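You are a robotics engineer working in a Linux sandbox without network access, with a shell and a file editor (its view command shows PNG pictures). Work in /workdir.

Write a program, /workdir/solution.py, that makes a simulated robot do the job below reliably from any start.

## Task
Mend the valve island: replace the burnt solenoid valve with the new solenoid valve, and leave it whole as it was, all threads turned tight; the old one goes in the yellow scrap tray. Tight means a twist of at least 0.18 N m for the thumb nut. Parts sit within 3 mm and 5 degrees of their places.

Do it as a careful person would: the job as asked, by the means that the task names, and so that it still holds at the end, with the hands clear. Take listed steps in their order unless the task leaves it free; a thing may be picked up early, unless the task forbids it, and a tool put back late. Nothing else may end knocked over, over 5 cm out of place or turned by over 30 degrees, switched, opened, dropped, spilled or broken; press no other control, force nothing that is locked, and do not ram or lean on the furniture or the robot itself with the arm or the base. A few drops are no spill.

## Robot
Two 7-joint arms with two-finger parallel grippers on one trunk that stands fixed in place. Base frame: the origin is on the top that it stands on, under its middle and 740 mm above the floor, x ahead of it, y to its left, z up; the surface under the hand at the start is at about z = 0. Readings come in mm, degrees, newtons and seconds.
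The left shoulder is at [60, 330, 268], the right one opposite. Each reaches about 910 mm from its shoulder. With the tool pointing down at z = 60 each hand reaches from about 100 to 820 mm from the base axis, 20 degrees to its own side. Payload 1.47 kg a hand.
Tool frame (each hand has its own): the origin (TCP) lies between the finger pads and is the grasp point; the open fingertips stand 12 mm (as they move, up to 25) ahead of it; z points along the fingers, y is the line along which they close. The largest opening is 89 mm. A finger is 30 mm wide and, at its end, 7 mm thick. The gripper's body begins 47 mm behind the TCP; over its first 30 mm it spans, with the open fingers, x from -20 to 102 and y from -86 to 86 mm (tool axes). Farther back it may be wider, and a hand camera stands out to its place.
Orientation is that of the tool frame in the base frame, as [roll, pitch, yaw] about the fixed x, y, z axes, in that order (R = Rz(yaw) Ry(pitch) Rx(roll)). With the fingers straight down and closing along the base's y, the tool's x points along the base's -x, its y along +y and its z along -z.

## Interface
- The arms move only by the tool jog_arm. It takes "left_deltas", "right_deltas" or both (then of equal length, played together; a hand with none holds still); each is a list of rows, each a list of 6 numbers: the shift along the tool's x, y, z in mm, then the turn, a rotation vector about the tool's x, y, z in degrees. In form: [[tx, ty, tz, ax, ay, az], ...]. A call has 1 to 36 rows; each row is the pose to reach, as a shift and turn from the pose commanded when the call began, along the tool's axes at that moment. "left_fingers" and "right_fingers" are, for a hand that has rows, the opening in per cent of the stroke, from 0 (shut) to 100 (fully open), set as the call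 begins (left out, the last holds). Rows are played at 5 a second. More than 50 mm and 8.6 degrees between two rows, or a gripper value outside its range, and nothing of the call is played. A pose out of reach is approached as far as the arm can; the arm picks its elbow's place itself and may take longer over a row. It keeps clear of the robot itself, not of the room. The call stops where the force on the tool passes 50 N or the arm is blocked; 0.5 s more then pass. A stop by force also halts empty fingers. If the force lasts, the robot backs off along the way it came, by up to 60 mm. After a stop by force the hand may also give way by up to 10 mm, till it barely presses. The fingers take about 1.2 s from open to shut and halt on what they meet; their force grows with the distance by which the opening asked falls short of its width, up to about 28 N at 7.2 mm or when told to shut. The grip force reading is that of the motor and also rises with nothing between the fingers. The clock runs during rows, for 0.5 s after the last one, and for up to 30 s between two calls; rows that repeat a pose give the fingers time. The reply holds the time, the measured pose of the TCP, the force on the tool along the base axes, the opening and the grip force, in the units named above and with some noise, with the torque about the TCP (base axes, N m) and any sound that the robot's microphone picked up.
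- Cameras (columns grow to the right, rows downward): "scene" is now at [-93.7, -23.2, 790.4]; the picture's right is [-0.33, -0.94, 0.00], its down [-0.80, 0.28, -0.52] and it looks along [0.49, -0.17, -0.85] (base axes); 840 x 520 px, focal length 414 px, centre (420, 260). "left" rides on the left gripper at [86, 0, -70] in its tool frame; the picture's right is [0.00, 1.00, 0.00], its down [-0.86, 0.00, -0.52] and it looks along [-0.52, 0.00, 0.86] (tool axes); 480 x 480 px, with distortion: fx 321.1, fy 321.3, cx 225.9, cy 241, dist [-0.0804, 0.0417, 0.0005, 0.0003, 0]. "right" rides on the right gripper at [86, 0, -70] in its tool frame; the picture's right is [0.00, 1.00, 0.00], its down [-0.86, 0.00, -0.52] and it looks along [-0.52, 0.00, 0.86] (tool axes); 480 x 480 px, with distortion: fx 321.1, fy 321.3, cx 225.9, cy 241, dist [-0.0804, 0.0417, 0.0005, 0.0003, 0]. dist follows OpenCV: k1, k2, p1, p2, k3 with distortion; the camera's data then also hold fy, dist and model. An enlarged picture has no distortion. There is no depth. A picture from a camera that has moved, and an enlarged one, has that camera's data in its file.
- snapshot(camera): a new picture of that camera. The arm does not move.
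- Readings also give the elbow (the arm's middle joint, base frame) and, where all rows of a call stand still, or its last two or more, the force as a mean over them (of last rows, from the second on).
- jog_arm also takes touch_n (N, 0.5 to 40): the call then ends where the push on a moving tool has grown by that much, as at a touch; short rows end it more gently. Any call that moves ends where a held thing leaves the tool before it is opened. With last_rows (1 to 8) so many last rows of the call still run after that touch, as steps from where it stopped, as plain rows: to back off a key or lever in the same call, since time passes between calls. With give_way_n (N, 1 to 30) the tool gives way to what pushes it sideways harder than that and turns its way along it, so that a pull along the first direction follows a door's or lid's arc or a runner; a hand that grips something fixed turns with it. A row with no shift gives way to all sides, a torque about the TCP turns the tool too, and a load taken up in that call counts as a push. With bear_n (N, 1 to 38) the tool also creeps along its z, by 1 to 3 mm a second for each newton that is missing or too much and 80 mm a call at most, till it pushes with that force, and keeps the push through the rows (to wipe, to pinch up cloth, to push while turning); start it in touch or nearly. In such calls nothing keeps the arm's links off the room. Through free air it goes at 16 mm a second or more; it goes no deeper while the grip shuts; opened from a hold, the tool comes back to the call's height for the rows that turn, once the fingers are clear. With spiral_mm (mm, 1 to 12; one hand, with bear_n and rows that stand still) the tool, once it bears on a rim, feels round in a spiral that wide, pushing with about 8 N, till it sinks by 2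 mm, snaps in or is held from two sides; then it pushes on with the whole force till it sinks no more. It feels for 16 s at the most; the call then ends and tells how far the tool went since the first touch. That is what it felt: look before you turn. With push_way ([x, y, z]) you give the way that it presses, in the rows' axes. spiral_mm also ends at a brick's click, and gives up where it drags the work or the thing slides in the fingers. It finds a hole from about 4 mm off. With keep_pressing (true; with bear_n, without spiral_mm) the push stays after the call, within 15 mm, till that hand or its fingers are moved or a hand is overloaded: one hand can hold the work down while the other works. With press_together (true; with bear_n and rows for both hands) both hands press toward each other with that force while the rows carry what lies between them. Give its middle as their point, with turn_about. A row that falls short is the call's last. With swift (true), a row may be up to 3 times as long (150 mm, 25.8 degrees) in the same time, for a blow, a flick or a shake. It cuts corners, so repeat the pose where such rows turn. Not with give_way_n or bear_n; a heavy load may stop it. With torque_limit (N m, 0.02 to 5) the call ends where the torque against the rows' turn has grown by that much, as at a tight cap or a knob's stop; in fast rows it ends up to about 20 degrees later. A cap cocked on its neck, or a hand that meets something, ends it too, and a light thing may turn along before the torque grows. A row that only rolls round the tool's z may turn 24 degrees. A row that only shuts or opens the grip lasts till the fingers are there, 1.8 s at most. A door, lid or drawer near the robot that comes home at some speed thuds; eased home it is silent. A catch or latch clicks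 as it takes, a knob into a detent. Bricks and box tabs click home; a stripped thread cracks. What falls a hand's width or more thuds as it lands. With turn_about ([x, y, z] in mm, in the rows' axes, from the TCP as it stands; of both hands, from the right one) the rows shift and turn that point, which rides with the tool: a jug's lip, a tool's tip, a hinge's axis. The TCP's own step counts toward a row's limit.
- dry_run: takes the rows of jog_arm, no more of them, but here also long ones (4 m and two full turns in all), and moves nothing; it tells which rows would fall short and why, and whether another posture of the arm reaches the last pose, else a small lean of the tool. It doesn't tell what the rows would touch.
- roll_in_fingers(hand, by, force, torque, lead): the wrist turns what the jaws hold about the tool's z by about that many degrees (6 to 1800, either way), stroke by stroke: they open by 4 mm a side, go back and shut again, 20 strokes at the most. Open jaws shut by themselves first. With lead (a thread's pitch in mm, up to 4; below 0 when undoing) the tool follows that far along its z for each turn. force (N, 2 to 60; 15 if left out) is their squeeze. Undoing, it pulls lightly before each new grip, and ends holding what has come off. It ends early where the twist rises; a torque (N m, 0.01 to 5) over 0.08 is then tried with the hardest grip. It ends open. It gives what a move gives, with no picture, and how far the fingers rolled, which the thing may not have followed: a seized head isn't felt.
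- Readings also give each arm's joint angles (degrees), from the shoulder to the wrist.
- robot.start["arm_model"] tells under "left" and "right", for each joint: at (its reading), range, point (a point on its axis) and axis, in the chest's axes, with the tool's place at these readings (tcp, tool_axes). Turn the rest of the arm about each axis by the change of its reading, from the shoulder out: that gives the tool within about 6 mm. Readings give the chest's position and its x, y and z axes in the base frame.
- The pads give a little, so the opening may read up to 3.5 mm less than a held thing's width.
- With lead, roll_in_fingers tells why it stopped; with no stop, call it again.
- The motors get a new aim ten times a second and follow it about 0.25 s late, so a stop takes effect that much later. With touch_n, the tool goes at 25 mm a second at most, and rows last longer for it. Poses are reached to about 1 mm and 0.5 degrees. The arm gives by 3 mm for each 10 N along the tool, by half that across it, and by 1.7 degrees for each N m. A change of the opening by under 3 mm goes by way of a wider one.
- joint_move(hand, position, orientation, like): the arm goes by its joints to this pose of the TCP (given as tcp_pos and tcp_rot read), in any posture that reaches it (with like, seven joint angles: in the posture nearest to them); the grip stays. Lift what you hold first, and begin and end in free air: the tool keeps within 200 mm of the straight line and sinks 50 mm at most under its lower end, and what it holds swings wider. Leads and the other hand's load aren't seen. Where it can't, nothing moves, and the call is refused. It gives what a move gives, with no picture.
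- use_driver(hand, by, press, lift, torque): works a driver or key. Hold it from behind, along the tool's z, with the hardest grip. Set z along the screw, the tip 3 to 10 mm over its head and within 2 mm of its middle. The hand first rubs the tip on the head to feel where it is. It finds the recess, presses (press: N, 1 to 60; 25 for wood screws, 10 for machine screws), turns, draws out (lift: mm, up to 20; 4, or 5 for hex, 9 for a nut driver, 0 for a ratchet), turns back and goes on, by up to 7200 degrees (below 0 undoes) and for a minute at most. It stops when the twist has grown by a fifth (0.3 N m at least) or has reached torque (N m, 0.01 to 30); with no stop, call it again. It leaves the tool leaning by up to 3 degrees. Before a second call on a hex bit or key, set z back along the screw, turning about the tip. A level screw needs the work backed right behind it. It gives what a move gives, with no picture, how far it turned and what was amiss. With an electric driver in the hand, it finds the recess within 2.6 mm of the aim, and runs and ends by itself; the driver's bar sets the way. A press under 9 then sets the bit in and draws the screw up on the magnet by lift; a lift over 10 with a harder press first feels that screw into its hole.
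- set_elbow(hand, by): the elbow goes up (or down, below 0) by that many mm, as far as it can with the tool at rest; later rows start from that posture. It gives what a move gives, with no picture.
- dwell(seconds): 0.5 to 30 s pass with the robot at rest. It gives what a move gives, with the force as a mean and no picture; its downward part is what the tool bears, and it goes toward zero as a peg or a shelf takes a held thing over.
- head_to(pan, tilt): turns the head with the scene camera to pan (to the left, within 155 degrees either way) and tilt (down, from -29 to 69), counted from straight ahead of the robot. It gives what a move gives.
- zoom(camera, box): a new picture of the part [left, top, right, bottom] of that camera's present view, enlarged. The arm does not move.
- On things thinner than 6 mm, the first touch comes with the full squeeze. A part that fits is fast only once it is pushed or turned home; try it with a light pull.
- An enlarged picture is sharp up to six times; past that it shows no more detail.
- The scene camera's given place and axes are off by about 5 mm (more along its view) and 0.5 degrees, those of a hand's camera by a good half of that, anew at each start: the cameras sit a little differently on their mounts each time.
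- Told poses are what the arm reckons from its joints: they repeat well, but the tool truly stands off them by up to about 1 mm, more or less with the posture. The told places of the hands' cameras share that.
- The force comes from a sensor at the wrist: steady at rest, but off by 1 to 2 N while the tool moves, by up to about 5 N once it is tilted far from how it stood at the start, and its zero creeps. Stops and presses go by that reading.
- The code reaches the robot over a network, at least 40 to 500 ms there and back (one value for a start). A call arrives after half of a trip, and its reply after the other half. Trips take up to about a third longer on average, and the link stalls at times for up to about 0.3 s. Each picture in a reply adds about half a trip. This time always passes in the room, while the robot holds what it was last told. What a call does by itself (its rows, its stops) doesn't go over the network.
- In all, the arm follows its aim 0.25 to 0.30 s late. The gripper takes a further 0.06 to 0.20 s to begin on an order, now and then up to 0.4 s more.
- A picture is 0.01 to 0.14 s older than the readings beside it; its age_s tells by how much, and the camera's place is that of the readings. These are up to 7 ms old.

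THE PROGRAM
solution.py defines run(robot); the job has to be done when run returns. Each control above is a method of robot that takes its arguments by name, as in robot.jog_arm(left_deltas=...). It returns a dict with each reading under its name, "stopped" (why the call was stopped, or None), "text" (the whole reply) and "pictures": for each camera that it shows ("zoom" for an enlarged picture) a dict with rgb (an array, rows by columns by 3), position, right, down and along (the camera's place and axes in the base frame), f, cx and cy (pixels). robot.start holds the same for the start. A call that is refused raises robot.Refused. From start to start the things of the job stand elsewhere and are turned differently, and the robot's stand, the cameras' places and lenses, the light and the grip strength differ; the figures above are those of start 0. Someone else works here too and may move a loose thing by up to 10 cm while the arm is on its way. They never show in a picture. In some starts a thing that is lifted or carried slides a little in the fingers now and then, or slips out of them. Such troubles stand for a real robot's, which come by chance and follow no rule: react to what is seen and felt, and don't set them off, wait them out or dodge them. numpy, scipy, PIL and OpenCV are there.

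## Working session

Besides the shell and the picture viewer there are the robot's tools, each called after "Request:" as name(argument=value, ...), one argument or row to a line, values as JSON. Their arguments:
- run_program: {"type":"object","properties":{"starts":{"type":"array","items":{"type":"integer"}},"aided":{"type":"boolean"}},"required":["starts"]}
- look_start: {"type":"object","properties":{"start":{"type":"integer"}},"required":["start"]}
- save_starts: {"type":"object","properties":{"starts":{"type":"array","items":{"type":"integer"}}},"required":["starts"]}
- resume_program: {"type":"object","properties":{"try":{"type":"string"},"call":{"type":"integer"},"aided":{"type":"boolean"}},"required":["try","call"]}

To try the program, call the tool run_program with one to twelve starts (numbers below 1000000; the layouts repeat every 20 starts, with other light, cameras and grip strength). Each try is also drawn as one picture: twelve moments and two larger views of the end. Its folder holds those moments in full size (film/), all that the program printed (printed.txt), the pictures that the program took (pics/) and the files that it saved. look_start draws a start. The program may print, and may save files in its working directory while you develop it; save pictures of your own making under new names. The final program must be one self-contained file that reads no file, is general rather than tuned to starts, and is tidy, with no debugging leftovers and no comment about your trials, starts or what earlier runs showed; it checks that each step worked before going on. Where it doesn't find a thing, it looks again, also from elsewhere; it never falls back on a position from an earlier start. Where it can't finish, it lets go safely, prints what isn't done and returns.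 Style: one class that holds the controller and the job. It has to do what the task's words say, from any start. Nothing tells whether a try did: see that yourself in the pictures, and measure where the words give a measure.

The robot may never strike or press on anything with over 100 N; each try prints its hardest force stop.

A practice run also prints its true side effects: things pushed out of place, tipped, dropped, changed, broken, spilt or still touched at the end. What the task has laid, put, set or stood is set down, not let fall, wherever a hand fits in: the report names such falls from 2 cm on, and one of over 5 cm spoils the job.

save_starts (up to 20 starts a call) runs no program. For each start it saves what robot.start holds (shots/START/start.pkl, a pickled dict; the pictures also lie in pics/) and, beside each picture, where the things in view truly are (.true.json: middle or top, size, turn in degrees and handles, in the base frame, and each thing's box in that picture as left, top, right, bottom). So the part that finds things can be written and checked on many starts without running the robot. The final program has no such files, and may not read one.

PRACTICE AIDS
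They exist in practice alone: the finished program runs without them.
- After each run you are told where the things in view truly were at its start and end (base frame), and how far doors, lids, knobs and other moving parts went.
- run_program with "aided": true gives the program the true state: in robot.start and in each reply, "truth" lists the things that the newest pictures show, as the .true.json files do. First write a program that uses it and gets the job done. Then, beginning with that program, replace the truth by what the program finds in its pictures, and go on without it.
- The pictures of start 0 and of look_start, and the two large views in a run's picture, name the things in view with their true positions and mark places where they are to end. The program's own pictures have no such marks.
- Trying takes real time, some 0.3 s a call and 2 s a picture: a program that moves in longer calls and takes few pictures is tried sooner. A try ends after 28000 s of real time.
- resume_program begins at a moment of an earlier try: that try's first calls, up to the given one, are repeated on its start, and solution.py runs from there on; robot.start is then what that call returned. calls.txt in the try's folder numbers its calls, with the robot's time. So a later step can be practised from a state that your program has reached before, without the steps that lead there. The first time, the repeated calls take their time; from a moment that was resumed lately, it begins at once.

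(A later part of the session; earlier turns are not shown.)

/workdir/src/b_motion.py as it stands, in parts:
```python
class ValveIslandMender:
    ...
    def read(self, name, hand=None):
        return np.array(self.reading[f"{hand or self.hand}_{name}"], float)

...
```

```bash
cd /workdir && sed -n 1,330p src/e_job.py
```

```text
    # ------------------------------------------------------------------ choosing a grip

    @staticmethod
    def upright_hold(name, turn, lean=0):
        """The tool's pose in a part's frame for its usual grip: turned about the upright, and leaning with the camera up."""
        return frame(z=GRIPS[name][0] - 14, rz=turn) @ frame(ry=-lean) @ frame(z=14) @ DOWN

    @staticmethod
    def spare_depth(tool, opening):
        """How far the tool may go on along its fingers before the hand is about to touch the table."""
        return (lowest(tool, gripper(opening)) - 1.5) / -tool[2, 2] if tool[2, 2] < -0.3 else -999.0

    def holds(self, name, pose):
        """Ways to hold a part that lies so: (cost, the tool's pose in the part's frame, width, is it the usual grip).

        The other grips cost the more, the less they bite and the more tipped they have to leave the part.
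        """
        if tilt(pose) < 45:
            for turn, lean in itertools.product(range(0, 360, 90 if name in NUTS else 180), (0, 15) if name in VALVES else (0,)):
                yield lean / 8, self.upright_hold(name, turn, lean), GRIPS[name][1], True
        body, lying = SHAPES[name][0][1], landed(SHAPES[name], pose)
        middle = frame(*body.mean(0)) @ max(FACES, key=lambda face: (pose @ face)[2, 2])
        offsets = [(-55, 0), (55, 0)] if name in LONG else [(0, shift) for shift in range(-9, 10, 3)]
        for turn, lean, (along, shift) in itertools.product(range(0, 360, 90), range(-30, 61, 15), offsets):
            hold = middle @ frame(rz=turn) @ frame(along, ry=-lean) @ frame(shift) @ DOWN
            width = np.ptp(body @ hold[:3, 1])
            if width > 60 or name not in LONG and abs(hold[2, 1]) > 0.5:
                continue
            hold = hold @ frame(z=-tip_reach(width))
            for rest in sorted(RESTS[name], key=tilt):
                depth = min(10, self.spare_depth(lying @ hold, width), self.spare_depth(rest @ hold, width))
                if depth > -3:
                    cost = 10 + tilt(rest) / 4 - min(depth, 15 - abs(shift), 6) + abs(lean) / 15
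                    yield cost, hold @ frame(z=depth), width, False
                    break

    def grasps(self, name, hands):
        """The ways in which these hands can take a loose part, best first: (hand, hold, width, gap, can it be fitted so)."""
        pose, queue = self.lies[name], []
        for (cost, hold, width, usual), hand in itertools.product(self.holds(name, pose), hands):
            fit = usual and hand == self.worker and (
                name in NUTS or self.posture(hand, self.homes[name] @ hold) is not None)
            if not fit:
                cost += 15 + norm(pose[:3, 3] - self.base(hand)) / 100 + 5 * (hand != self.worker)
            queue.append((cost, len(queue), None, hand, hold, width, fit))
        heapq.heapify(queue)
        while queue:
            cost, index, room, hand, hold, width, fit = heapq.heappop(queue)
            if room is not None:
                yield hand, hold, width, 10 + min(room, 12), fit
            elif (room := self.room_to_grip(hand, pose @ hold, width + 10, name)) > 0:
                heapq.heappush(queue, (cost + max(0, 12 - room), index, room, hand, hold, width, fit))

    # ------------------------------------------------------------------ handling

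    def use(self, hand):
        """Go on with a hand; the one used till now is parked if it is the other."""
        if hand != self.hand:
            self.park(self.hand)
            self.hand = hand

    def approach(self, name):
        """Bring a hand over a loose part, for the best grip that it can get to. Returns that way to take it."""
        for hand, hold, width, gap, fit in itertools.islice(self.grasps(name, HANDS), 40):
            hover = backed(self.lies[name] @ hold, HOVER)
            if self.room_to_grip(hand, hover, 89, name) > 6:
                self.use(hand)
                if self.reach(hover):
                    return hold, width, gap, fit
        raise RuntimeError(f"no hand can get at the {name}")

    def close_on(self, name, hold, width, gap):
        """From above, go down round a part and grip it. Tells whether it is held."""
        grasp = self.lies[name] @ hold
        self.move(backed(grasp, HOVER), opening=width + gap)
        if not self.feel(-HOVER, 6, 5):
            self.fingers(0)
            if abs(self.read("opening") - width) < 3.6:
                del self.lies[name]
                self.note_held(name, width, grasp, hold)
                return True
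            self.fingers(width + gap)
        self.move(backed(grasp, HOVER))
        return False

    def note_held(self, name, width, grasp, hold):
        """The fingers centre a part, but along their faces it stays where it was."""
        offset = unframe(inv(self.tool()) @ grasp) * [1, 0, 1, 0, 1, 0]
        self.held, self.width = name, width
        self.grip = self.seems = frame(*offset) @ inv(hold)
        seems, score = self.sight(self.look(name, self.tool() @ self.grip, 15), 1 if self.hand == self.worker else 4)
        if score > LIKELY:
            self.seems = seems

    def pick(self, name):
        """Take a loose part up. Tells whether it can be fitted as it is held."""
        for attempt in range(8):
            hold, width, gap, fit = self.approach(name)
            believed = self.lies[name]
            pose, score = self.fit_flat([self.look(name, believed, 25)], SHAPES[name], [believed], (12, 8, 4, 2.5, 1.5, 0.8))[0]
            shift = unframe(inv(believed) @ pose)
            if name in NUTS:
                pose, shift = frame(*(pose - believed)[:3, 3]) @ believed if tilt(pose) % 180 < 1 else pose, shift[:5]
            if score < LIKELY:
                self.search(name)
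                continue
            self.lies[name] = pose
            if norm(shift) > 8:
                continue
            if self.close_on(name, hold, width, gap):
                self.move(backed(self.aim[self.hand], 25))
                return fit
            self.search(name)
        raise RuntimeError(f"the {name} cannot be gripped")

    def sight(self, view, scale):
        """The held part's pose in the tool's frame as a view shows it, and how well, if it slid by about so many mm."""
        tool, pads = self.tool(), frame(z=18)
        reaches = [reach for reach in (12, 8, 4, 2.5, 1.5, 0.8) if reach <= 3 * scale]
        pose, score = self.fit_pose([view], SHAPES[self.held], tool @ self.seems, tool @ pads,
                                    np.array([0.5, 0.5, 1, 0, 0.8, 0]) * scale, reaches)
        shift = unframe(inv(tool @ pads) @ pose @ inv(self.seems) @ pads) * [1, 0, 1, 0, 1, 0]
        return pads @ frame(*shift) @ inv(pads) @ self.seems, score

    def regard(self):
        """Look at the held part, and allow for it if it has slid in the fingers."""
        view = self.look(self.held, self.tool() @ self.grip, 15)
        near, far = self.sight(view, 1), self.sight(view, 4)
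        seems, score = far if far[1] > near[1] + 0.1 else near
        before, after = (apply(inv(self.mount[self.hand]) @ pose, corners(SHAPES[self.held])) for pose in (self.seems, seems))
        if score > LIKELY and np.median(norm(np.cross(before, after), axis=1) / norm(before, axis=1)) > 0.7:
            self.grip, self.seems = seems @ inv(self.seems) @ self.grip, seems

    def height_over(self, pose):
        return (self.tool() @ self.grip)[2, 3] - pose[2, 3]

    def release(self, gap, pose):
        """Open the fingers, and draw them up off the part, which lies at a pose."""
        name, self.held = self.held, None
        self.lies[name] = pose
        self.fingers(self.width + gap)
        self.move(backed(self.aim[self.hand], HOVER))

    def set_down(self, pose):
        """Lay the held part at a pose, by touch. Tells whether the place was free and could be reached."""
        if not self.reach(raised(pose, 20) @ inv(self.grip)):
            return False
        self.regard()
        self.move(raised(pose, 14) @ inv(self.grip))
        if not self.feel(-24, 3) or self.height_over(pose) > 8:
            self.move(raised(self.aim[self.hand], 15))
            return False
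        self.release(12, pose)
        return True

    def best_rest(self):
        """The most upright way in which the part can be laid down as it is held."""
        return max(RESTS[self.held], key=lambda rest: min(self.spare_depth(rest @ inv(self.grip), self.width), -4) - tilt(rest) / 90)

    def bare_places(self, name):
        """Places with enough bare table round them for a part that lies along the island, nearest first."""
        free = self.bare.copy()
        for other in self.lies:
            free &= self.gaps(self.cells, other) > (35 if other == "new valve" else 5)
        length = np.ptp(corners(SHAPES[name]), axis=0).max()
        size = (np.array([length, 20 if name in LONG else length]) + 50) // 20 * 2 + 1
        free = cv2.erode(free.astype(np.uint8), np.ones(size.astype(int), np.uint8), borderValue=0) > 0
        places = self.cells[free & (norm(self.cells - self.base(self.worker), axis=-1) > 235)]
        return places[np.argsort(norm(places - self.tool()[:3, 3], axis=1))]

    def put_aside(self):
        """Lay the held part, as upright as may be, at the nearest place where the working hand can take it again."""
        name, rest = self.held, self.best_rest()
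        holds = sorted(self.holds(name, rest), key=lambda hold: hold[0])[:2]
        yaws = bearing(self.island[:3, 0]) + np.array((0, 180) if name in LONG else (0, 180, 90, 270, 45, 135, 225, 315))
        tried = []
        for place, yaw in itertools.product(self.bare_places(name)[::3], yaws):
            pose = frame(*place, rz=yaw) @ rest
            if (len(tried) < 5 and all(norm(place - other) > 50 for other in tried)
                    and self.room_to_grip(self.hand, pose @ inv(self.grip), self.width + 14, name) > 18
                    and any(self.room_to_grip(self.worker, pose @ hold, width + 14, name) > 18 for _, hold, width, _ in holds)):
                if self.set_down(pose):
                    return
                tried.append(place)
        raise RuntimeError(f"there is no room for the {name}")

    def pass_over(self):
        """Let the other hand take the part from the one that holds it still. Tells whether it has."""
        name, giver, grip, held_width = self.held, self.hand, self.grip, self.width
        self.held, self.lies[name], self.hand = None, self.tool() @ grip, OTHER[giver]
        for _, hold, width, _, _ in itertools.islice(self.grasps(name, [self.hand]), 3):
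            if self.reach(backed(self.lies[name] @ hold, HOVER)) and self.close_on(name, hold, width, 26):
                pose, self.hand, self.width, taken_width = self.tool() @ self.grip, giver, held_width, self.width
                self.release(26, pose)
                self.use(OTHER[giver])
                self.held, self.width = name, taken_width
                del self.lies[name]
                return True
        self.use(giver)
        self.held = name
        del self.lies[name]
        return False

    def hand_over(self):
        """Roll the held bridge or bar a quarter turn toward upright, by way of the other hand."""
        name, rest = self.held, self.best_rest()
        roll = np.degrees(np.arctan2(rest[2, 1], rest[2, 2]))
        toward = np.sign(self.base()[1])
        for x, z, y, yaw in itertools.product((330, 260, 400), (130, 190), (0, -80, 80), (0, 180, 30, 210, -30, 150)):
            pose = frame(x, y, z, rz=yaw) @ frame(rx=roll - np.copysign(50, roll))
            tool = pose @ inv(self.grip)
            if tool[1, 2] * toward < 0 and self.room(tool) > 30 and self.reach(tool):
                self.regard()
                if self.pass_over():
                    return
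        raise RuntimeError(f"the {name} cannot be passed to the other hand")

    def rearrange(self):
        """Lay the held part down so that it can be gripped better, and see how it has come to lie."""
        name = self.held
        if name in LONG and tilt(self.best_rest()) > 45:
            self.hand_over()
        self.put_aside()
        self.search(name)

    def seated(self, name):
        offset = inv(self.homes[name]) @ self.lies[name]
        return norm(offset[:2, 3]) < 4 and offset[2, 3] < GRIPS[name][2] + 2 and tilt(offset) < 10

    def carry(self, name, deliver):
        """Take a part and deliver it; if it gets away, find it and take it anew."""
        for _ in range(16):
            try:
                if self.seated(name):
                    self.unscrew(name) if name in NUTS else self.pull_out(name)
                elif deliver == self.put_aside and np.allclose(self.lies[name][2], (0, 0, 1, 0), atol=0.01):
                    return
                elif not self.pick(name):
                    self.rearrange()
                    continue
                return deliver()
            except InterruptedError as trouble:
                print(trouble)
                self.fingers(self.width + 7)
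                self.move(backed(self.aim[self.hand], 30), opening=89)
                self.search(name)
        raise RuntimeError(f"the {name} cannot be carried")

    # ------------------------------------------------------------------ work on the island

    def grip_seated(self, name, turn):
        hold = self.upright_hold(name, turn)
        for _ in range(3):
            self.travel(raised(self.lies[name] @ hold, HOVER))
            if self.close_on(name, hold, GRIPS[name][1], 7):
                return
        raise RuntimeError(f"the {name} cannot be gripped in its seat")

    def pull_out(self, name):
        """Draw a part straight up out of its seat."""
        facing = bearing(self.lies[name][:3, 0]) - self.azimuth(self.lies[name])
        self.grip_seated(name, 0 if abs(wrap(facing)) < 90 else 180)
        if self.feel(GRIPS[name][2] + 12, 35, 5):
            raise RuntimeError(f"the {name} does not come out")
        self.move(raised(self.aim[self.hand], max(0.0, 95 - self.height_over(self.island))))
        self.regard()

    def enter(self, home, rest, force):
        """Feel the held part into its seat and push it down to a height. Tells the force while it hung free."""
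        entry = GRIPS[self.held][2]
        for attempt in range(5):
            self.travel(raised(home, max(entry + 8, 96 - home[2, 3])) @ inv(self.grip))
            self.regard()
            self.move(raised(home, self.height_over(home)) @ inv(self.grip))
            slack = self.read("ft_force")[2]
            if self.feel(entry + 3 - self.height_over(home), 5, 5):
                continue
            self.feel(-entry - 5, 4)
            if attempt and self.height_over(home) > entry - 4:
                down = inv(self.aim[self.hand])[:3, :3] @ [0, 0, -1]
                self.play([self.aim[self.hand]] * 2, bear_n=8, spiral_mm=2 + attempt, push_way=down.tolist())
            self.feel(rest - self.height_over(home) - force / 2.5, force)
            if self.height_over(home) < rest + 2:
                return slack
        raise RuntimeError(f"the {self.held} does not go into its seat")

    def plug_in(self):
        """Push the held valve or bridge home, and try it with a light pull."""
        name, home = self.held, self.homes[self.held]
        for force in (20, 26, 32):
            slack = self.enter(home, 0, force)
            seated = raised(self.aim[self.hand], self.tool()[2, 3] - self.aim[self.hand][2, 3])
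            if any(self.weigh(raised(seated, by)) < slack - 3 for by in (1.2, 2.1, 3)):
                self.weigh(raised(seated, -2))
                return self.release(7, home)
        raise RuntimeError(f"the {name} does not snap home")

    def lay_bar(self):
        self.enter(self.homes["bar"], 0, 6)
        self.release(7, self.homes["bar"])

    def scrap(self):
        """Set the held valve down in the middle of the tray."""
        for _ in range(4):
            tray = self.lies["tray"]
            poses = [tray @ frame(z=TRAY_FLOOR, rz=turn) for turn in range(0, 360, 30)]
            pose = max(poses, key=lambda pose: min(15, self.room(raised(pose, 20) @ inv(self.grip))))
            self.travel(raised(pose, 100) @ inv(self.grip))
            seen, score = self.fit_flat([self.look("tray", tray, 30)], SHAPES["tray"], [tray], (20, 12, 6, 4))[0]
            if score < LIKELY:
                self.search("tray")
                continue
            self.lies["tray"] = seen
            if self.set_down(seen @ inv(tray) @ pose):
                return
        raise RuntimeError("the burnt valve cannot be set down in the tray")

    # ------------------------------------------------------------------ the thumb nuts

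    def stroke_ends(self, name):
        """The least and the greatest heading for turning a nut at which opening fingers miss the post beside it."""
        azimuth = self.azimuth(self.homes[name])
        post = bearing(self.island[:3, :3] @ [-17 * np.sign(HOMES[name][0, 3]), 20, 0])
        return [next(azimuth + sense * turn for turn in range(WRIST_TURN - 4, 60, -2)
                     if not 32 < abs(wrap(2 * (azimuth + sense * turn + 90 - post))) < 94) for sense in (-1, 1)]

    def roll(self, name, start, end, rise, step=23.0):
        """The tool's poses on a nut's axis from one heading to another, so far over the usual height."""
        place = self.homes[name][:3, 3] + [0, 0, TURNING_HEIGHT + rise]
```

```bash
cd /workdir && sed -n 331,800p src/e_job.py; cat src/z_dev.py
```

```text
        return [frame(*place, rz=heading) @ DOWN for heading in np.linspace(start, end, int(abs(end - start) / step) + 2)]

    def heading(self, name):
        azimuth = self.azimuth(self.homes[name])
        return azimuth + wrap(bearing(self.aim[self.hand][:3, 0]) - azimuth)

    def wind_back(self, name, end, rise=0.0):
        """Open the fingers and turn the wrist to a heading, high enough to pass the post."""
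        rows = self.roll(name, self.heading(name), end, max(rise, 3.5)) + self.roll(name, end, end, rise)[:1]
        if not self.play([self.aim[self.hand]] + rows, GRIPS[name][1] + 7):
            raise RuntimeError("the hand met something on its way")

    def stroke(self, name, start, end, rise, step, limit):
        """Take a fresh grip on a nut and turn it. Tells whether the twist rose to the limit."""
        self.wind_back(name, start)
        stopped = not self.play([self.aim[self.hand]] + self.roll(name, start, end, rise, step), 0, torque_limit=limit)
        if abs(self.read("opening") - GRIPS[name][1]) > 3.6:
            raise InterruptedError(f"The {name} is not between the fingers.")
        return stopped

    def unscrew(self, name):
        """Turn a nut off, stroke by stroke, till a light pull lifts it."""
        low, high = self.stroke_ends(name)
        lead, risen = PITCH * (high - low) / 360, (self.lies[name] - self.homes[name])[2, 3]
        self.grip_seated(name, low - bearing(self.lies[name][:3, 0]))
        self.held, self.lies[name] = None, self.homes[name]
        slack = self.weigh(self.aim[self.hand])
        for _ in range(18):
            if self.stroke(name, low, high, lead, 23, 1.5):
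                raise RuntimeError(f"the {name} does not turn")
            risen += lead
            if risen > THREAD and self.weigh(raised(self.aim[self.hand], 3)) > slack - 3 and not self.feel(16, 8, 4):
                del self.lies[name]
                self.note_held(name, GRIPS[name][1], self.tool(), self.upright_hold(name, 0))
                return self.move(raised(self.aim[self.hand], 12))
        raise RuntimeError(f"the {name} does not come off")

    def screw_on(self):
        """Set the held nut on its stud and turn it down till it is tight."""
        name, home = self.held, self.homes[self.held]
        low, high = self.stroke_ends(name)
        self.enter(frame(*home[:3, 3], rz=high - bearing(inv(self.grip)[:3, 0])), THREAD, 6)
        self.held, self.lies[name], sunk = None, home, 0.0
        for _ in range(16):
            stopped = self.stroke(name, high, low, -0.7 if sunk else -1.5, 23, 0.1)
            sunk += PITCH * (high - self.heading(name)) / 360
            if stopped and self.stroke(name, high, high - 60, 0, 3, TIGHT):
                if sunk < THREAD - 2:
                    raise InterruptedError(f"The {name} jams before it is down.")
                self.stroke(name, high, high - 60, 0, 3, FIRM)
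                return self.wind_back(name, self.heading(name), HOVER / 2)
        raise RuntimeError(f"the {name} does not get tight")

    # ------------------------------------------------------------------ the job

    def let_go(self):
        """Set down what is held, at a bare place or else where the hand is, and draw the open hand up."""
        try:
            if self.held:
                self.put_aside()
        except (RuntimeError, InterruptedError) as trouble:
            print(trouble)
        if self.held:
            self.held = None
            self.feel(-self.tool()[2, 3], 4, 5)
        self.fingers(min(89.0, self.read("opening") + 8))
        self.play(self.line(raised(self.aim[self.hand], max(0.0, 220 - self.aim[self.hand][2, 3]))))

    def steps(self):
        return [("look round", self.survey),
                ("take the contact bridge off", lambda: self.carry("bridge", self.put_aside)),
                ("take the nut at A off", lambda: self.carry(NUTS[0], self.put_aside)),
                ("take the nut at E off", lambda: self.carry(NUTS[1], self.put_aside)),
                ("take the clamp bar off", lambda: self.carry("bar", self.put_aside)),
                ("find the burnt valve", self.find_burnt_valve),
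                ("put the burnt valve in the tray", lambda: self.carry("burnt valve", self.scrap)),
                ("plug the new valve in", lambda: self.carry("new valve", self.plug_in)),
                ("lay the clamp bar on", lambda: self.carry("bar", self.lay_bar)),
                ("tighten the nut at A", lambda: self.carry(NUTS[0], self.screw_on)),
                ("tighten the nut at E", lambda: self.carry(NUTS[1], self.screw_on)),
                ("plug the contact bridge on", lambda: self.carry("bridge", self.plug_in))]

    def mend(self):
        steps = self.steps()
        for index, (words, step) in enumerate(steps):
            try:
                step()
            except (RuntimeError, self.robot.Refused) as trouble:
                print(f"Stopped: {trouble}. Not done: {'; '.join(words for words, _ in steps[index:])}.")
                break
            print("Done:", words)
        self.let_go()


def run(robot):
    ValveIslandMender(robot).mend()


# ================= development wrapper (not part of the final program)
import pickle, sys, time, traceback
np.set_printoptions(precision=2, suppress=True, linewidth=200)
TRUE = {"bridge": "contact bridge", "bar": "clamp bar", "new valve": "new solenoid valve", "burnt valve": "burnt solenoid valve",
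        NUTS[0]: "thumb nut", NUTS[1]: "thumb nut", "tray": "scrap tray", "island": "clamp bar"}


class Dev(ValveIslandMender):
    n = 0
    def __init__(s, robot):
        s.log = open("log.txt", "w", buffering=1); s.last_pic = None; s.last_name = None; s.k = 0
        super().__init__(robot)
    def loc(s, pose):
        u = inv(s.island) @ pose
        return f"{u[:3, 3].round(1)} h{bearing(u[:3, 0]):.1f} t{np.degrees(np.arccos(min(1, abs(u[2, 2])))):.1f}"
    def call(s, control, **a):
        who = "/".join(dict.fromkeys(f.name for f in traceback.extract_stack()[:-1] if f.name not in ("<module>", "run", "mend", "<lambda>", "play", "carry", "run_path", "_run_module_code", "_run_code", "_run_module_as_main", "go", "<genexpr>")))
        s.n += 1
        try:
            r = super().call(control, **a)
        except Exception as e:
            s.log.write(f"#{s.n} {who} {control} REFUSED {e}\n"); raise
        if control in ("zoom", "snapshot"):
            p = dict(next(iter(r["pictures"].values()))); c = a["camera"]
            p.update(tool=s.tool(c) if c in HANDS else None, opening=s.reading.get(c + "_opening"), mount=s.mount[c], truth=r.get("truth"),
                     lies=dict(s.lies), held=s.held, grip=s.grip, island=s.island)
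            s.last_pic = p; s.k = 0
            ok, p2 = cv2.imencode(".png", p["rgb"]); pickle.dump({**p, "rgb": p2}, open(f"v{s.n:03d}.pkl", "wb"))
            s.log.write(f"#{s.n} {who} {c} {a.get('box')}\n")
        else:
            extra = " | ".join(l for l in r["text"].split("\n") if l and not l.startswith(("left_", "right_", "clock", "chest", "head", "truth")) and "allow a turn" not in l)
            extra = __import__("re").sub(r"stopped in row (\d+) \([a-z]+ hand\): the (force|torque)[^|]*", r"STOP\1 \2 ", extra)
            tr = [t for t in r.get("truth") or [] if t["name"] == TRUE.get(s.held)]
            if tr and s.held:
                c = corners(SHAPES[s.held]); mid = apply(s.tool() @ s.grip, (c.min(0) + c.max(0)) / 2)
                t = min(tr, key=lambda t: norm(t["centre"] - mid)); extra = f"held{(s.tool()[:3, :3].T @ (t['centre'] - mid)).round(0)} tilt{t['tilt']} " + extra
            if "twist" in who and "torque_limit" in a:
                extra += " yaw " + str([t["yaw"] for t in r.get("truth") or [] if t["name"] == "thumb nut" and norm(t["centre"][:2] - s.tool()[:2, 3]) < 20]) + f" grip {s.read('grip_force')}"
            o = {k.split("_")[-1] if "fingers" in k else k: (round(v, 2) if isinstance(v, float) else v) for k, v in a.items() if "deltas" not in k and k not in ("position", "orientation", "like", "hand", "push_way")}
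            s.log.write(f"#{s.n} t{r['clock']:.0f} {who} {s.hand[0]} {o or ''} {s.loc(s.tool())} F{(s.island[:3, :3].T @ s.read('ft_force')).round(1)} Tz{s.read('ft_torque')[2]} op{s.read('opening')} {extra[:170]}\n")
        return r
    def note(s, view, shape, guess, pose, score, kind):
        name = next((k for k, v in SHAPES.items() if v is shape), "?")
        t = [np.array(t["centre"]) for t in (s.last_pic or {}).get("truth") or [] if t["name"] == TRUE.get(name)]
        c = corners(shape); mid = apply(pose, (c.min(0) + c.max(0)) / 2) if name != "island" else apply(pose, [0, 0, 69])
        err = f" err{(s.island[:3, :3].T @ min((mid - x for x in t), key=norm)).round(1)}" if t else ""
        s.log.write(f"     {kind} {name} {score:.2f} d{unframe(inv(guess) @ pose).round(1)} at {s.loc(pose)}{err}\n")
        s.k += 1
        if s.k == 1 or score > s.best:
            s.best = score
            im = s.last_pic["rgb"][:, :, ::-1].copy()
            e = s.edges(view, shape, pose, 1.2); px = s.project(view, apply(inv(view["camera"]) @ pose, e["places"]))
            for q, c, m in zip(px, e["clear"], e["miss"]):
                cv2.circle(im, (int(q[0] * 16), int(q[1] * 16)), 20, (0, 255, 0) if c > .5 and abs(m) < .64 else (255, 0, 255), -1, cv2.LINE_AA, 4)
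            cv2.putText(im, f"{s.n} {name} {score:.2f}", (5, 20), 0, .6, (0, 0, 255), 2); cv2.imwrite(f"f{s.n:03d}.jpg", im)
    def fit_flat(s, view, shape, guess, *a):
        pose, score = super().fit_flat(view, shape, guess, *a); s.note(view, shape, guess, pose, score, "flat"); return pose, score
    def fit_free(s, view, shape, guess, *a):
        pose, score = super().fit_free(view, shape, guess, *a); s.note(view, shape, guess, pose, score, "free"); return pose, score
    def calibrate(s):
        super().calibrate(); s.log.write(f"     mount {unframe(s.mount[s.hand])} island {unframe(s.island)}\n")
    def approach(s, name):
        r = super().approach(name); s.log.write(f"     grasp {name} {s.hand} {r}\n"); return r
    def regard(s):
        g = s.grip; e = s.seems; super().regard()
        s.log.write(f"     regard {s.held} {'SLID ' + str(unframe(s.grip @ inv(g))) if s.grip is not g else 'still'}\n")
    def hold(s, *a):
        super().hold(*a); s.log.write(f"     hold {s.held} grip{unframe(s.grip)[:3]} slide {s.slide(s.grip, s.seems):.2f}\n")
    SKIP = 0
    def steps(s):
        def wrapped(i, step):
            def go():
                state = {k: v for k, v in s.__dict__.items() if k not in ("robot", "log", "last_pic", "reading")}
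                state["start"] = {k: v for k, v in s.robot.start.items() if k not in ("pictures", "truth")}
                pickle.dump(state, open(f"state{i}.pkl", "wb")); s.log.write(f"STEP {i} after call {s.n}\n")
                step()
            return go
        return [(w, wrapped(i, f)) for i, (w, f) in enumerate(super().steps())][s.SKIP:]
    def resume(s, blob, skip):
        import base64, zlib
        state = pickle.loads(zlib.decompress(base64.b64decode(blob)))
        class Proxy:
            def __getattr__(p, k, r=s.robot): return getattr(r, k)
        s.robot = Proxy(); s.robot.start = state.pop("start"); s.__dict__.update(state); s.SKIP = skip


RESUME = None


def run(robot):
    if RESUME:
        robot.start.setdefault("pictures", {})
    import builtins
    globals()["print"] = lambda *a: None if a[0] == "Done:" else builtins.print(*a)
    d = Dev(robot)
    if RESUME:
        d.resume(*RESUME)
    d.mend()
```

```bash
cd /workdir; cat tmp/ed.py tmp/sum.sh tmp/l.sh tmp/vt.py tmp/st.py; head -25 src/b_motion.py | cut -c1-80; tail -5 src/a_head.py
```

```text
def sub(f,a,b):
    f='/workdir/src/'+f; s=open(f).read(); assert s.count(a)==1,(f,a,s.count(a)); open(f,'w').write(s.replace(a,b))
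def redef(f,name,new):
    import re
    f='/workdir/src/'+f; s=open(f).read()
    m=re.search(r'^(    @staticmethod\n)?    def '+name+r'\(.*?(?=^    def |^    @|^    # ---|^def |\Z)',s,re.S|re.M); assert m,name
    open(f,'w').write(s[:m.start()]+(new.strip('\n')+'\n\n' if new else '')+s[m.end():])
#!/bin/bash
# short digest of runs
for R in "$@"; do echo "== $R $(grep -v '^Done' $R/printed.txt | tr '\n' ';' | cut -c1-400)"
grep -E "SLID|spiral|REFUSED|thud|crack|slipped|out of reach|left the tool|/search|limit': 0.(25|42)" $R/log.txt | sed -E "s/\{'torque_limit': ([0-9.]+), 'fingers': 0\}.*(Tz[^ ]*) (op[^ ]*)/\1 \2/; s/ t[0-9]+ / /" | cut -c1-${W:-170} | awk '/search/{n++; if(n>3) next} {print}'
grep -oE "held\[[^]]*\] tilt[0-9]+" $R/log.txt | tr -d '[].' | sed 's/held//; s/tilt//' | awk '{for(i=1;i<=4;i++){a=$i<0?-$i:$i; if(a>m[i])m[i]=a}} END{print "   max held err",m[1],m[2],m[3],"tilt",m[4]}'
done
#!/bin/bash
# l.sh RUN from to
awk -v a=$2 -v b=$3 '/^#/{n=substr($1,2)+0} n>=a && n<=b' runs/$1/log.txt | grep -v wind_back | sed -E 's/ t[0-9]+ / /; s/\[ +/[/g; s/  +/ /g' | cut -c1-${W:-190}
import sys,pickle,time,glob,json,os
exec(''.join(open('/workdir/src/'+f).read() for f in sorted(os.listdir('/workdir/src')) if f[0] in 'abcdefg'))
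np.set_printoptions(precision=2,suppress=True,linewidth=200)
class FakeRobot:
    Refused=KeyError
    def __init__(s,n): s.start=pickle.load(open(f'/workdir/shots/{n}/start.pkl','rb'))
v=ValveIslandMender(FakeRobot(0))
def load(path,mount=None):
    p=pickle.load(open(path,'rb'))
    if p['rgb'].ndim<3: p['rgb']=cv2.imdecode(p['rgb'],1)
    if p.get('tool') is None:
        v.note_camera('scene',p)
        if p.get('mount') is not None and p['mount'][2,3]>300: v.mount['scene']=p['mount']
        w=v.make_view(p,'scene'); w['rgb']=p['rgb']; return w,p
    T=p['tool']; v.tool=lambda h=None:T; v.hand='right'; v.reading['right_opening']=p['opening']
    v.mount['right']=p['mount'] if mount is None else mount
    w=v.make_view(p,'right'); w['rgb']=p['rgb']; w['tool']=T; return w,p
def draw(w,shape,pose,txt='',im=None,tol=.64):
    im=w['rgb'][:,:,::-1].copy() if im is None else im
    if pose is not None:
        e=v.edges(w,shape,pose,tol/.64*1.2); px=v.project(w,apply(inv(w['camera'])@pose,e['places']))
        for q,c,m in zip(px,e['clear'],e['miss']): cv2.circle(im,(int(q[0]*16),int(q[1]*16)),20,(0,255,0) if c>.5 and abs(m)<tol else (255,0,255),-1,cv2.LINE_AA,4)
    cv2.putText(im,txt,(5,20),0,.6,(0,0,255),2); return im
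def sheet(ims,cols,sc=1,out='/workdir/tmp/a.png'):
    h=max(i.shape[0] for i in ims); w=max(i.shape[1] for i in ims)
    ims=[cv2.copyMakeBorder(i,0,h-i.shape[0],0,w-i.shape[1],0) for i in ims]
    while len(ims)%cols: ims.append(ims[0]*0)
    m=np.vstack([np.hstack(ims[i:i+cols]) for i in range(0,len(ims),cols)])
    cv2.imwrite(out,cv2.resize(m,None,fx=sc,fy=sc,interpolation=cv2.INTER_AREA))
def truth(n):
    th={}
    for c in ('scene','left','right'):
        for t in json.load(open(f'/workdir/shots/{n}/pics/000_{c}.true.json'))['things']: th[t['name']]=t
    return th
exec(open('/workdir/tmp/vt.py').read())
import re
def state(run,step):
    n=int(run.split('start')[1]); s=ValveIslandMender(FakeRobot(0)); st=pickle.load(open(f'/workdir/runs/{run}/state{step}.pkl','rb'))
    s.robot.start=st.pop('start'); s.__dict__.update(st); s.reading=dict(s.robot.start)
    used=s.hand
    for h in HANDS:
        s.hand=h; a=s.posture(s.aim[h],np.array(s.reading[h+'_joint angles'])) if h!=s.worker else s.posture(s.aim[h]); s.reading[h+'_joint angles']=a
    s.hand=used
    return s


class ValveIslandMender:
    """The controller and the job.

    A step that cannot be done raises RuntimeError; a part that leaves the finge
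    """

    def __init__(self, robot):
        self.robot = robot
        self.reading = dict(robot.start)
        self.aim = {hand: self.tool(hand) for hand in HANDS}        # the comman
        self.lenses, self.mount = {}, {}        # each camera's whole view, and 
        for camera, picture in robot.start["pictures"].items():
            self.note_camera(camera, picture)
        self.hand = self.worker = HANDS[0]      # the hand now in use, and the o
        self.island = np.eye(4)
        self.lies = {}                          # the pose of each thing that is
        self.homes = {}                         # the pose of each part in its s
        self.held, self.width = None, 0.0
        self.grip = self.seems = np.eye(4)      # the held part's pose in the to
        self.cells, self.bare = None, None      # a grid over the table, and whe
        self.sides = {}                         # from which side each part was 

    # ------------------------------------------------------------------ moving
        self.homes = {}                         # the pose of each part in its seat
        self.held, self.width = None, 0.0
        self.grip = self.seems = np.eye(4)      # the held part's pose in the tool's frame, and how a picture showed it
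        self.cells, self.bare = None, None      # a grid over the table, and where it was seen to be empty
```

```bash
cd /workdir && python3 - <<'E'
s=open('src/b_motion.py').read()
i=s.index('    # ------------------------------------------------------------------ moving')
open('src/b_motion.py','w').write('\n'+s[i:])
E
sed -n '/thumb nuts/,/the job/p' tmp/src_v1/e_job.py
```

```text
    # ------------------------------------------------------------------ the thumb nuts

    def stroke_ends(self, name):
        """The least and the greatest heading for turning a nut at which opening fingers miss the post beside it."""
        azimuth = self.azimuth(self.homes[name])
        post = bearing(self.island[:3, :3] @ [-17 * np.sign(HOMES[name][0, 3]), 20, 0])
        return [next(azimuth + sense * turn for turn in range(WRIST_TURN - 4, 60, -2)
                     if not 32 < abs(wrap(2 * (azimuth + sense * turn + 90 - post))) < 94) for sense in (-1, 1)]

    def over_nut(self, name, heading, rise):
        """The tool's pose on a nut that has risen so far from its seat."""
        return frame(*self.homes[name][:3, 3] + [0, 0, GRIPS[name][0] + rise], rz=heading) @ DOWN

    def roll(self, name, start, end, rise, step=23.0):
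        count = int(abs(end - start) / step) + 1
        return [self.over_nut(name, heading, rise) for heading in np.linspace(start, end, count + 1)]

    def heading(self, name):
        azimuth = self.azimuth(self.homes[name])
        return azimuth + wrap(bearing(self.aim[self.hand][:3, 0]) - azimuth)

    def wind_back(self, name, end, rise):
        """Open the fingers and turn the wrist to a heading, high enough to pass the post."""
        rows = self.roll(name, self.heading(name), end, max(rise, 3.5)) + [self.over_nut(name, end, rise)]
        if not self.play([self.aim[self.hand]] + rows, GRIPS[name][1] + 7):
            raise RuntimeError("the hand met something on its way")

    def unscrew(self, name):
        """Turn a nut off, stroke by stroke, till a light pull lifts it."""
        low, high = self.stroke_ends(name)
        self.grip_seated(name, low - bearing(self.homes[name][:3, 0]))
        self.held, rise = None, 0.0
        for _ in range(18):
            self.wind_back(name, low, rise)
            slack = self.read("ft_force")[2]
            rise = min(THREAD, rise + PITCH * (high - low) / 360)
            if not self.play([self.aim[self.hand]] + self.roll(name, low, high, rise), 0):
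                raise RuntimeError(f"the {name} does not turn")
            if abs(self.read("opening") - GRIPS[name][1]) > 3.6:
                raise RuntimeError(f"the {name} is not between the fingers")
            if rise == THREAD and self.weigh(raised(self.aim[self.hand], 3)) > slack - 3 and not self.feel(16, 8, 4):
                self.hold(name, GRIPS[name][1], self.tool(), self.tool() @ inv(self.grasp(name, np.eye(4), 0)))
                self.check_held()
                return self.move(raised(self.aim[self.hand], 12))
        raise RuntimeError(f"the {name} does not come off")

    def twist(self, name, start, end, rise, step, limit):
        """Take a fresh grip on a nut and turn it down. Tells whether the twist rose to the limit."""
        self.wind_back(name, start, rise)
        sink = 1.5 if rise >= THREAD else PITCH * (start - end) / 360
        rows = [self.aim[self.hand]] + self.roll(name, start, end, max(rise - sink, -0.5), step)
        stopped = not self.play(rows, 0, torque_limit=limit)
        if abs(self.read("opening") - GRIPS[name][1]) > 3.6:
            raise RuntimeError(f"the {name} is not between the fingers")
        return stopped

    def screw_on(self):
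        """Set the held nut on its stud and turn it down till it is tight."""
        name, home = self.held, self.homes[self.held]
        low, high = self.stroke_ends(name)
        self.enter(frame(*home[:3, 3], rz=high - bearing(inv(self.grip)[:3, 0])), THREAD, 6)
        self.held, self.lies[name], rise = None, home, THREAD
        for _ in range(16):
            stopped = self.twist(name, high, low, rise, 23, 0.1)
            rise = max(0.0, rise - PITCH * (high - self.heading(name)) / 360)
            if stopped and self.twist(name, high, high - 60, rise, 3, TIGHT):
                self.twist(name, high, high - 60, rise, 3, FIRM)
                return self.wind_back(name, self.heading(name), HOVER / 2)
        raise RuntimeError(f"the {name} does not get tight")

    # ------------------------------------------------------------------ the job
```

```bash
cd /workdir && head -8 src/b_motion.py && grep -c "^class " src/*.py
```

```text
    # ------------------------------------------------------------------ moving

    def call(self, control, **arguments):
        reply = getattr(self.robot, control)(**arguments)
        self.reading.update(reply)
        return reply

src/a_head.py:1
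src/b_motion.py:0
src/c_vision.py:0
src/d_find.py:0
src/e_job.py:0
src/z_dev.py:1
```

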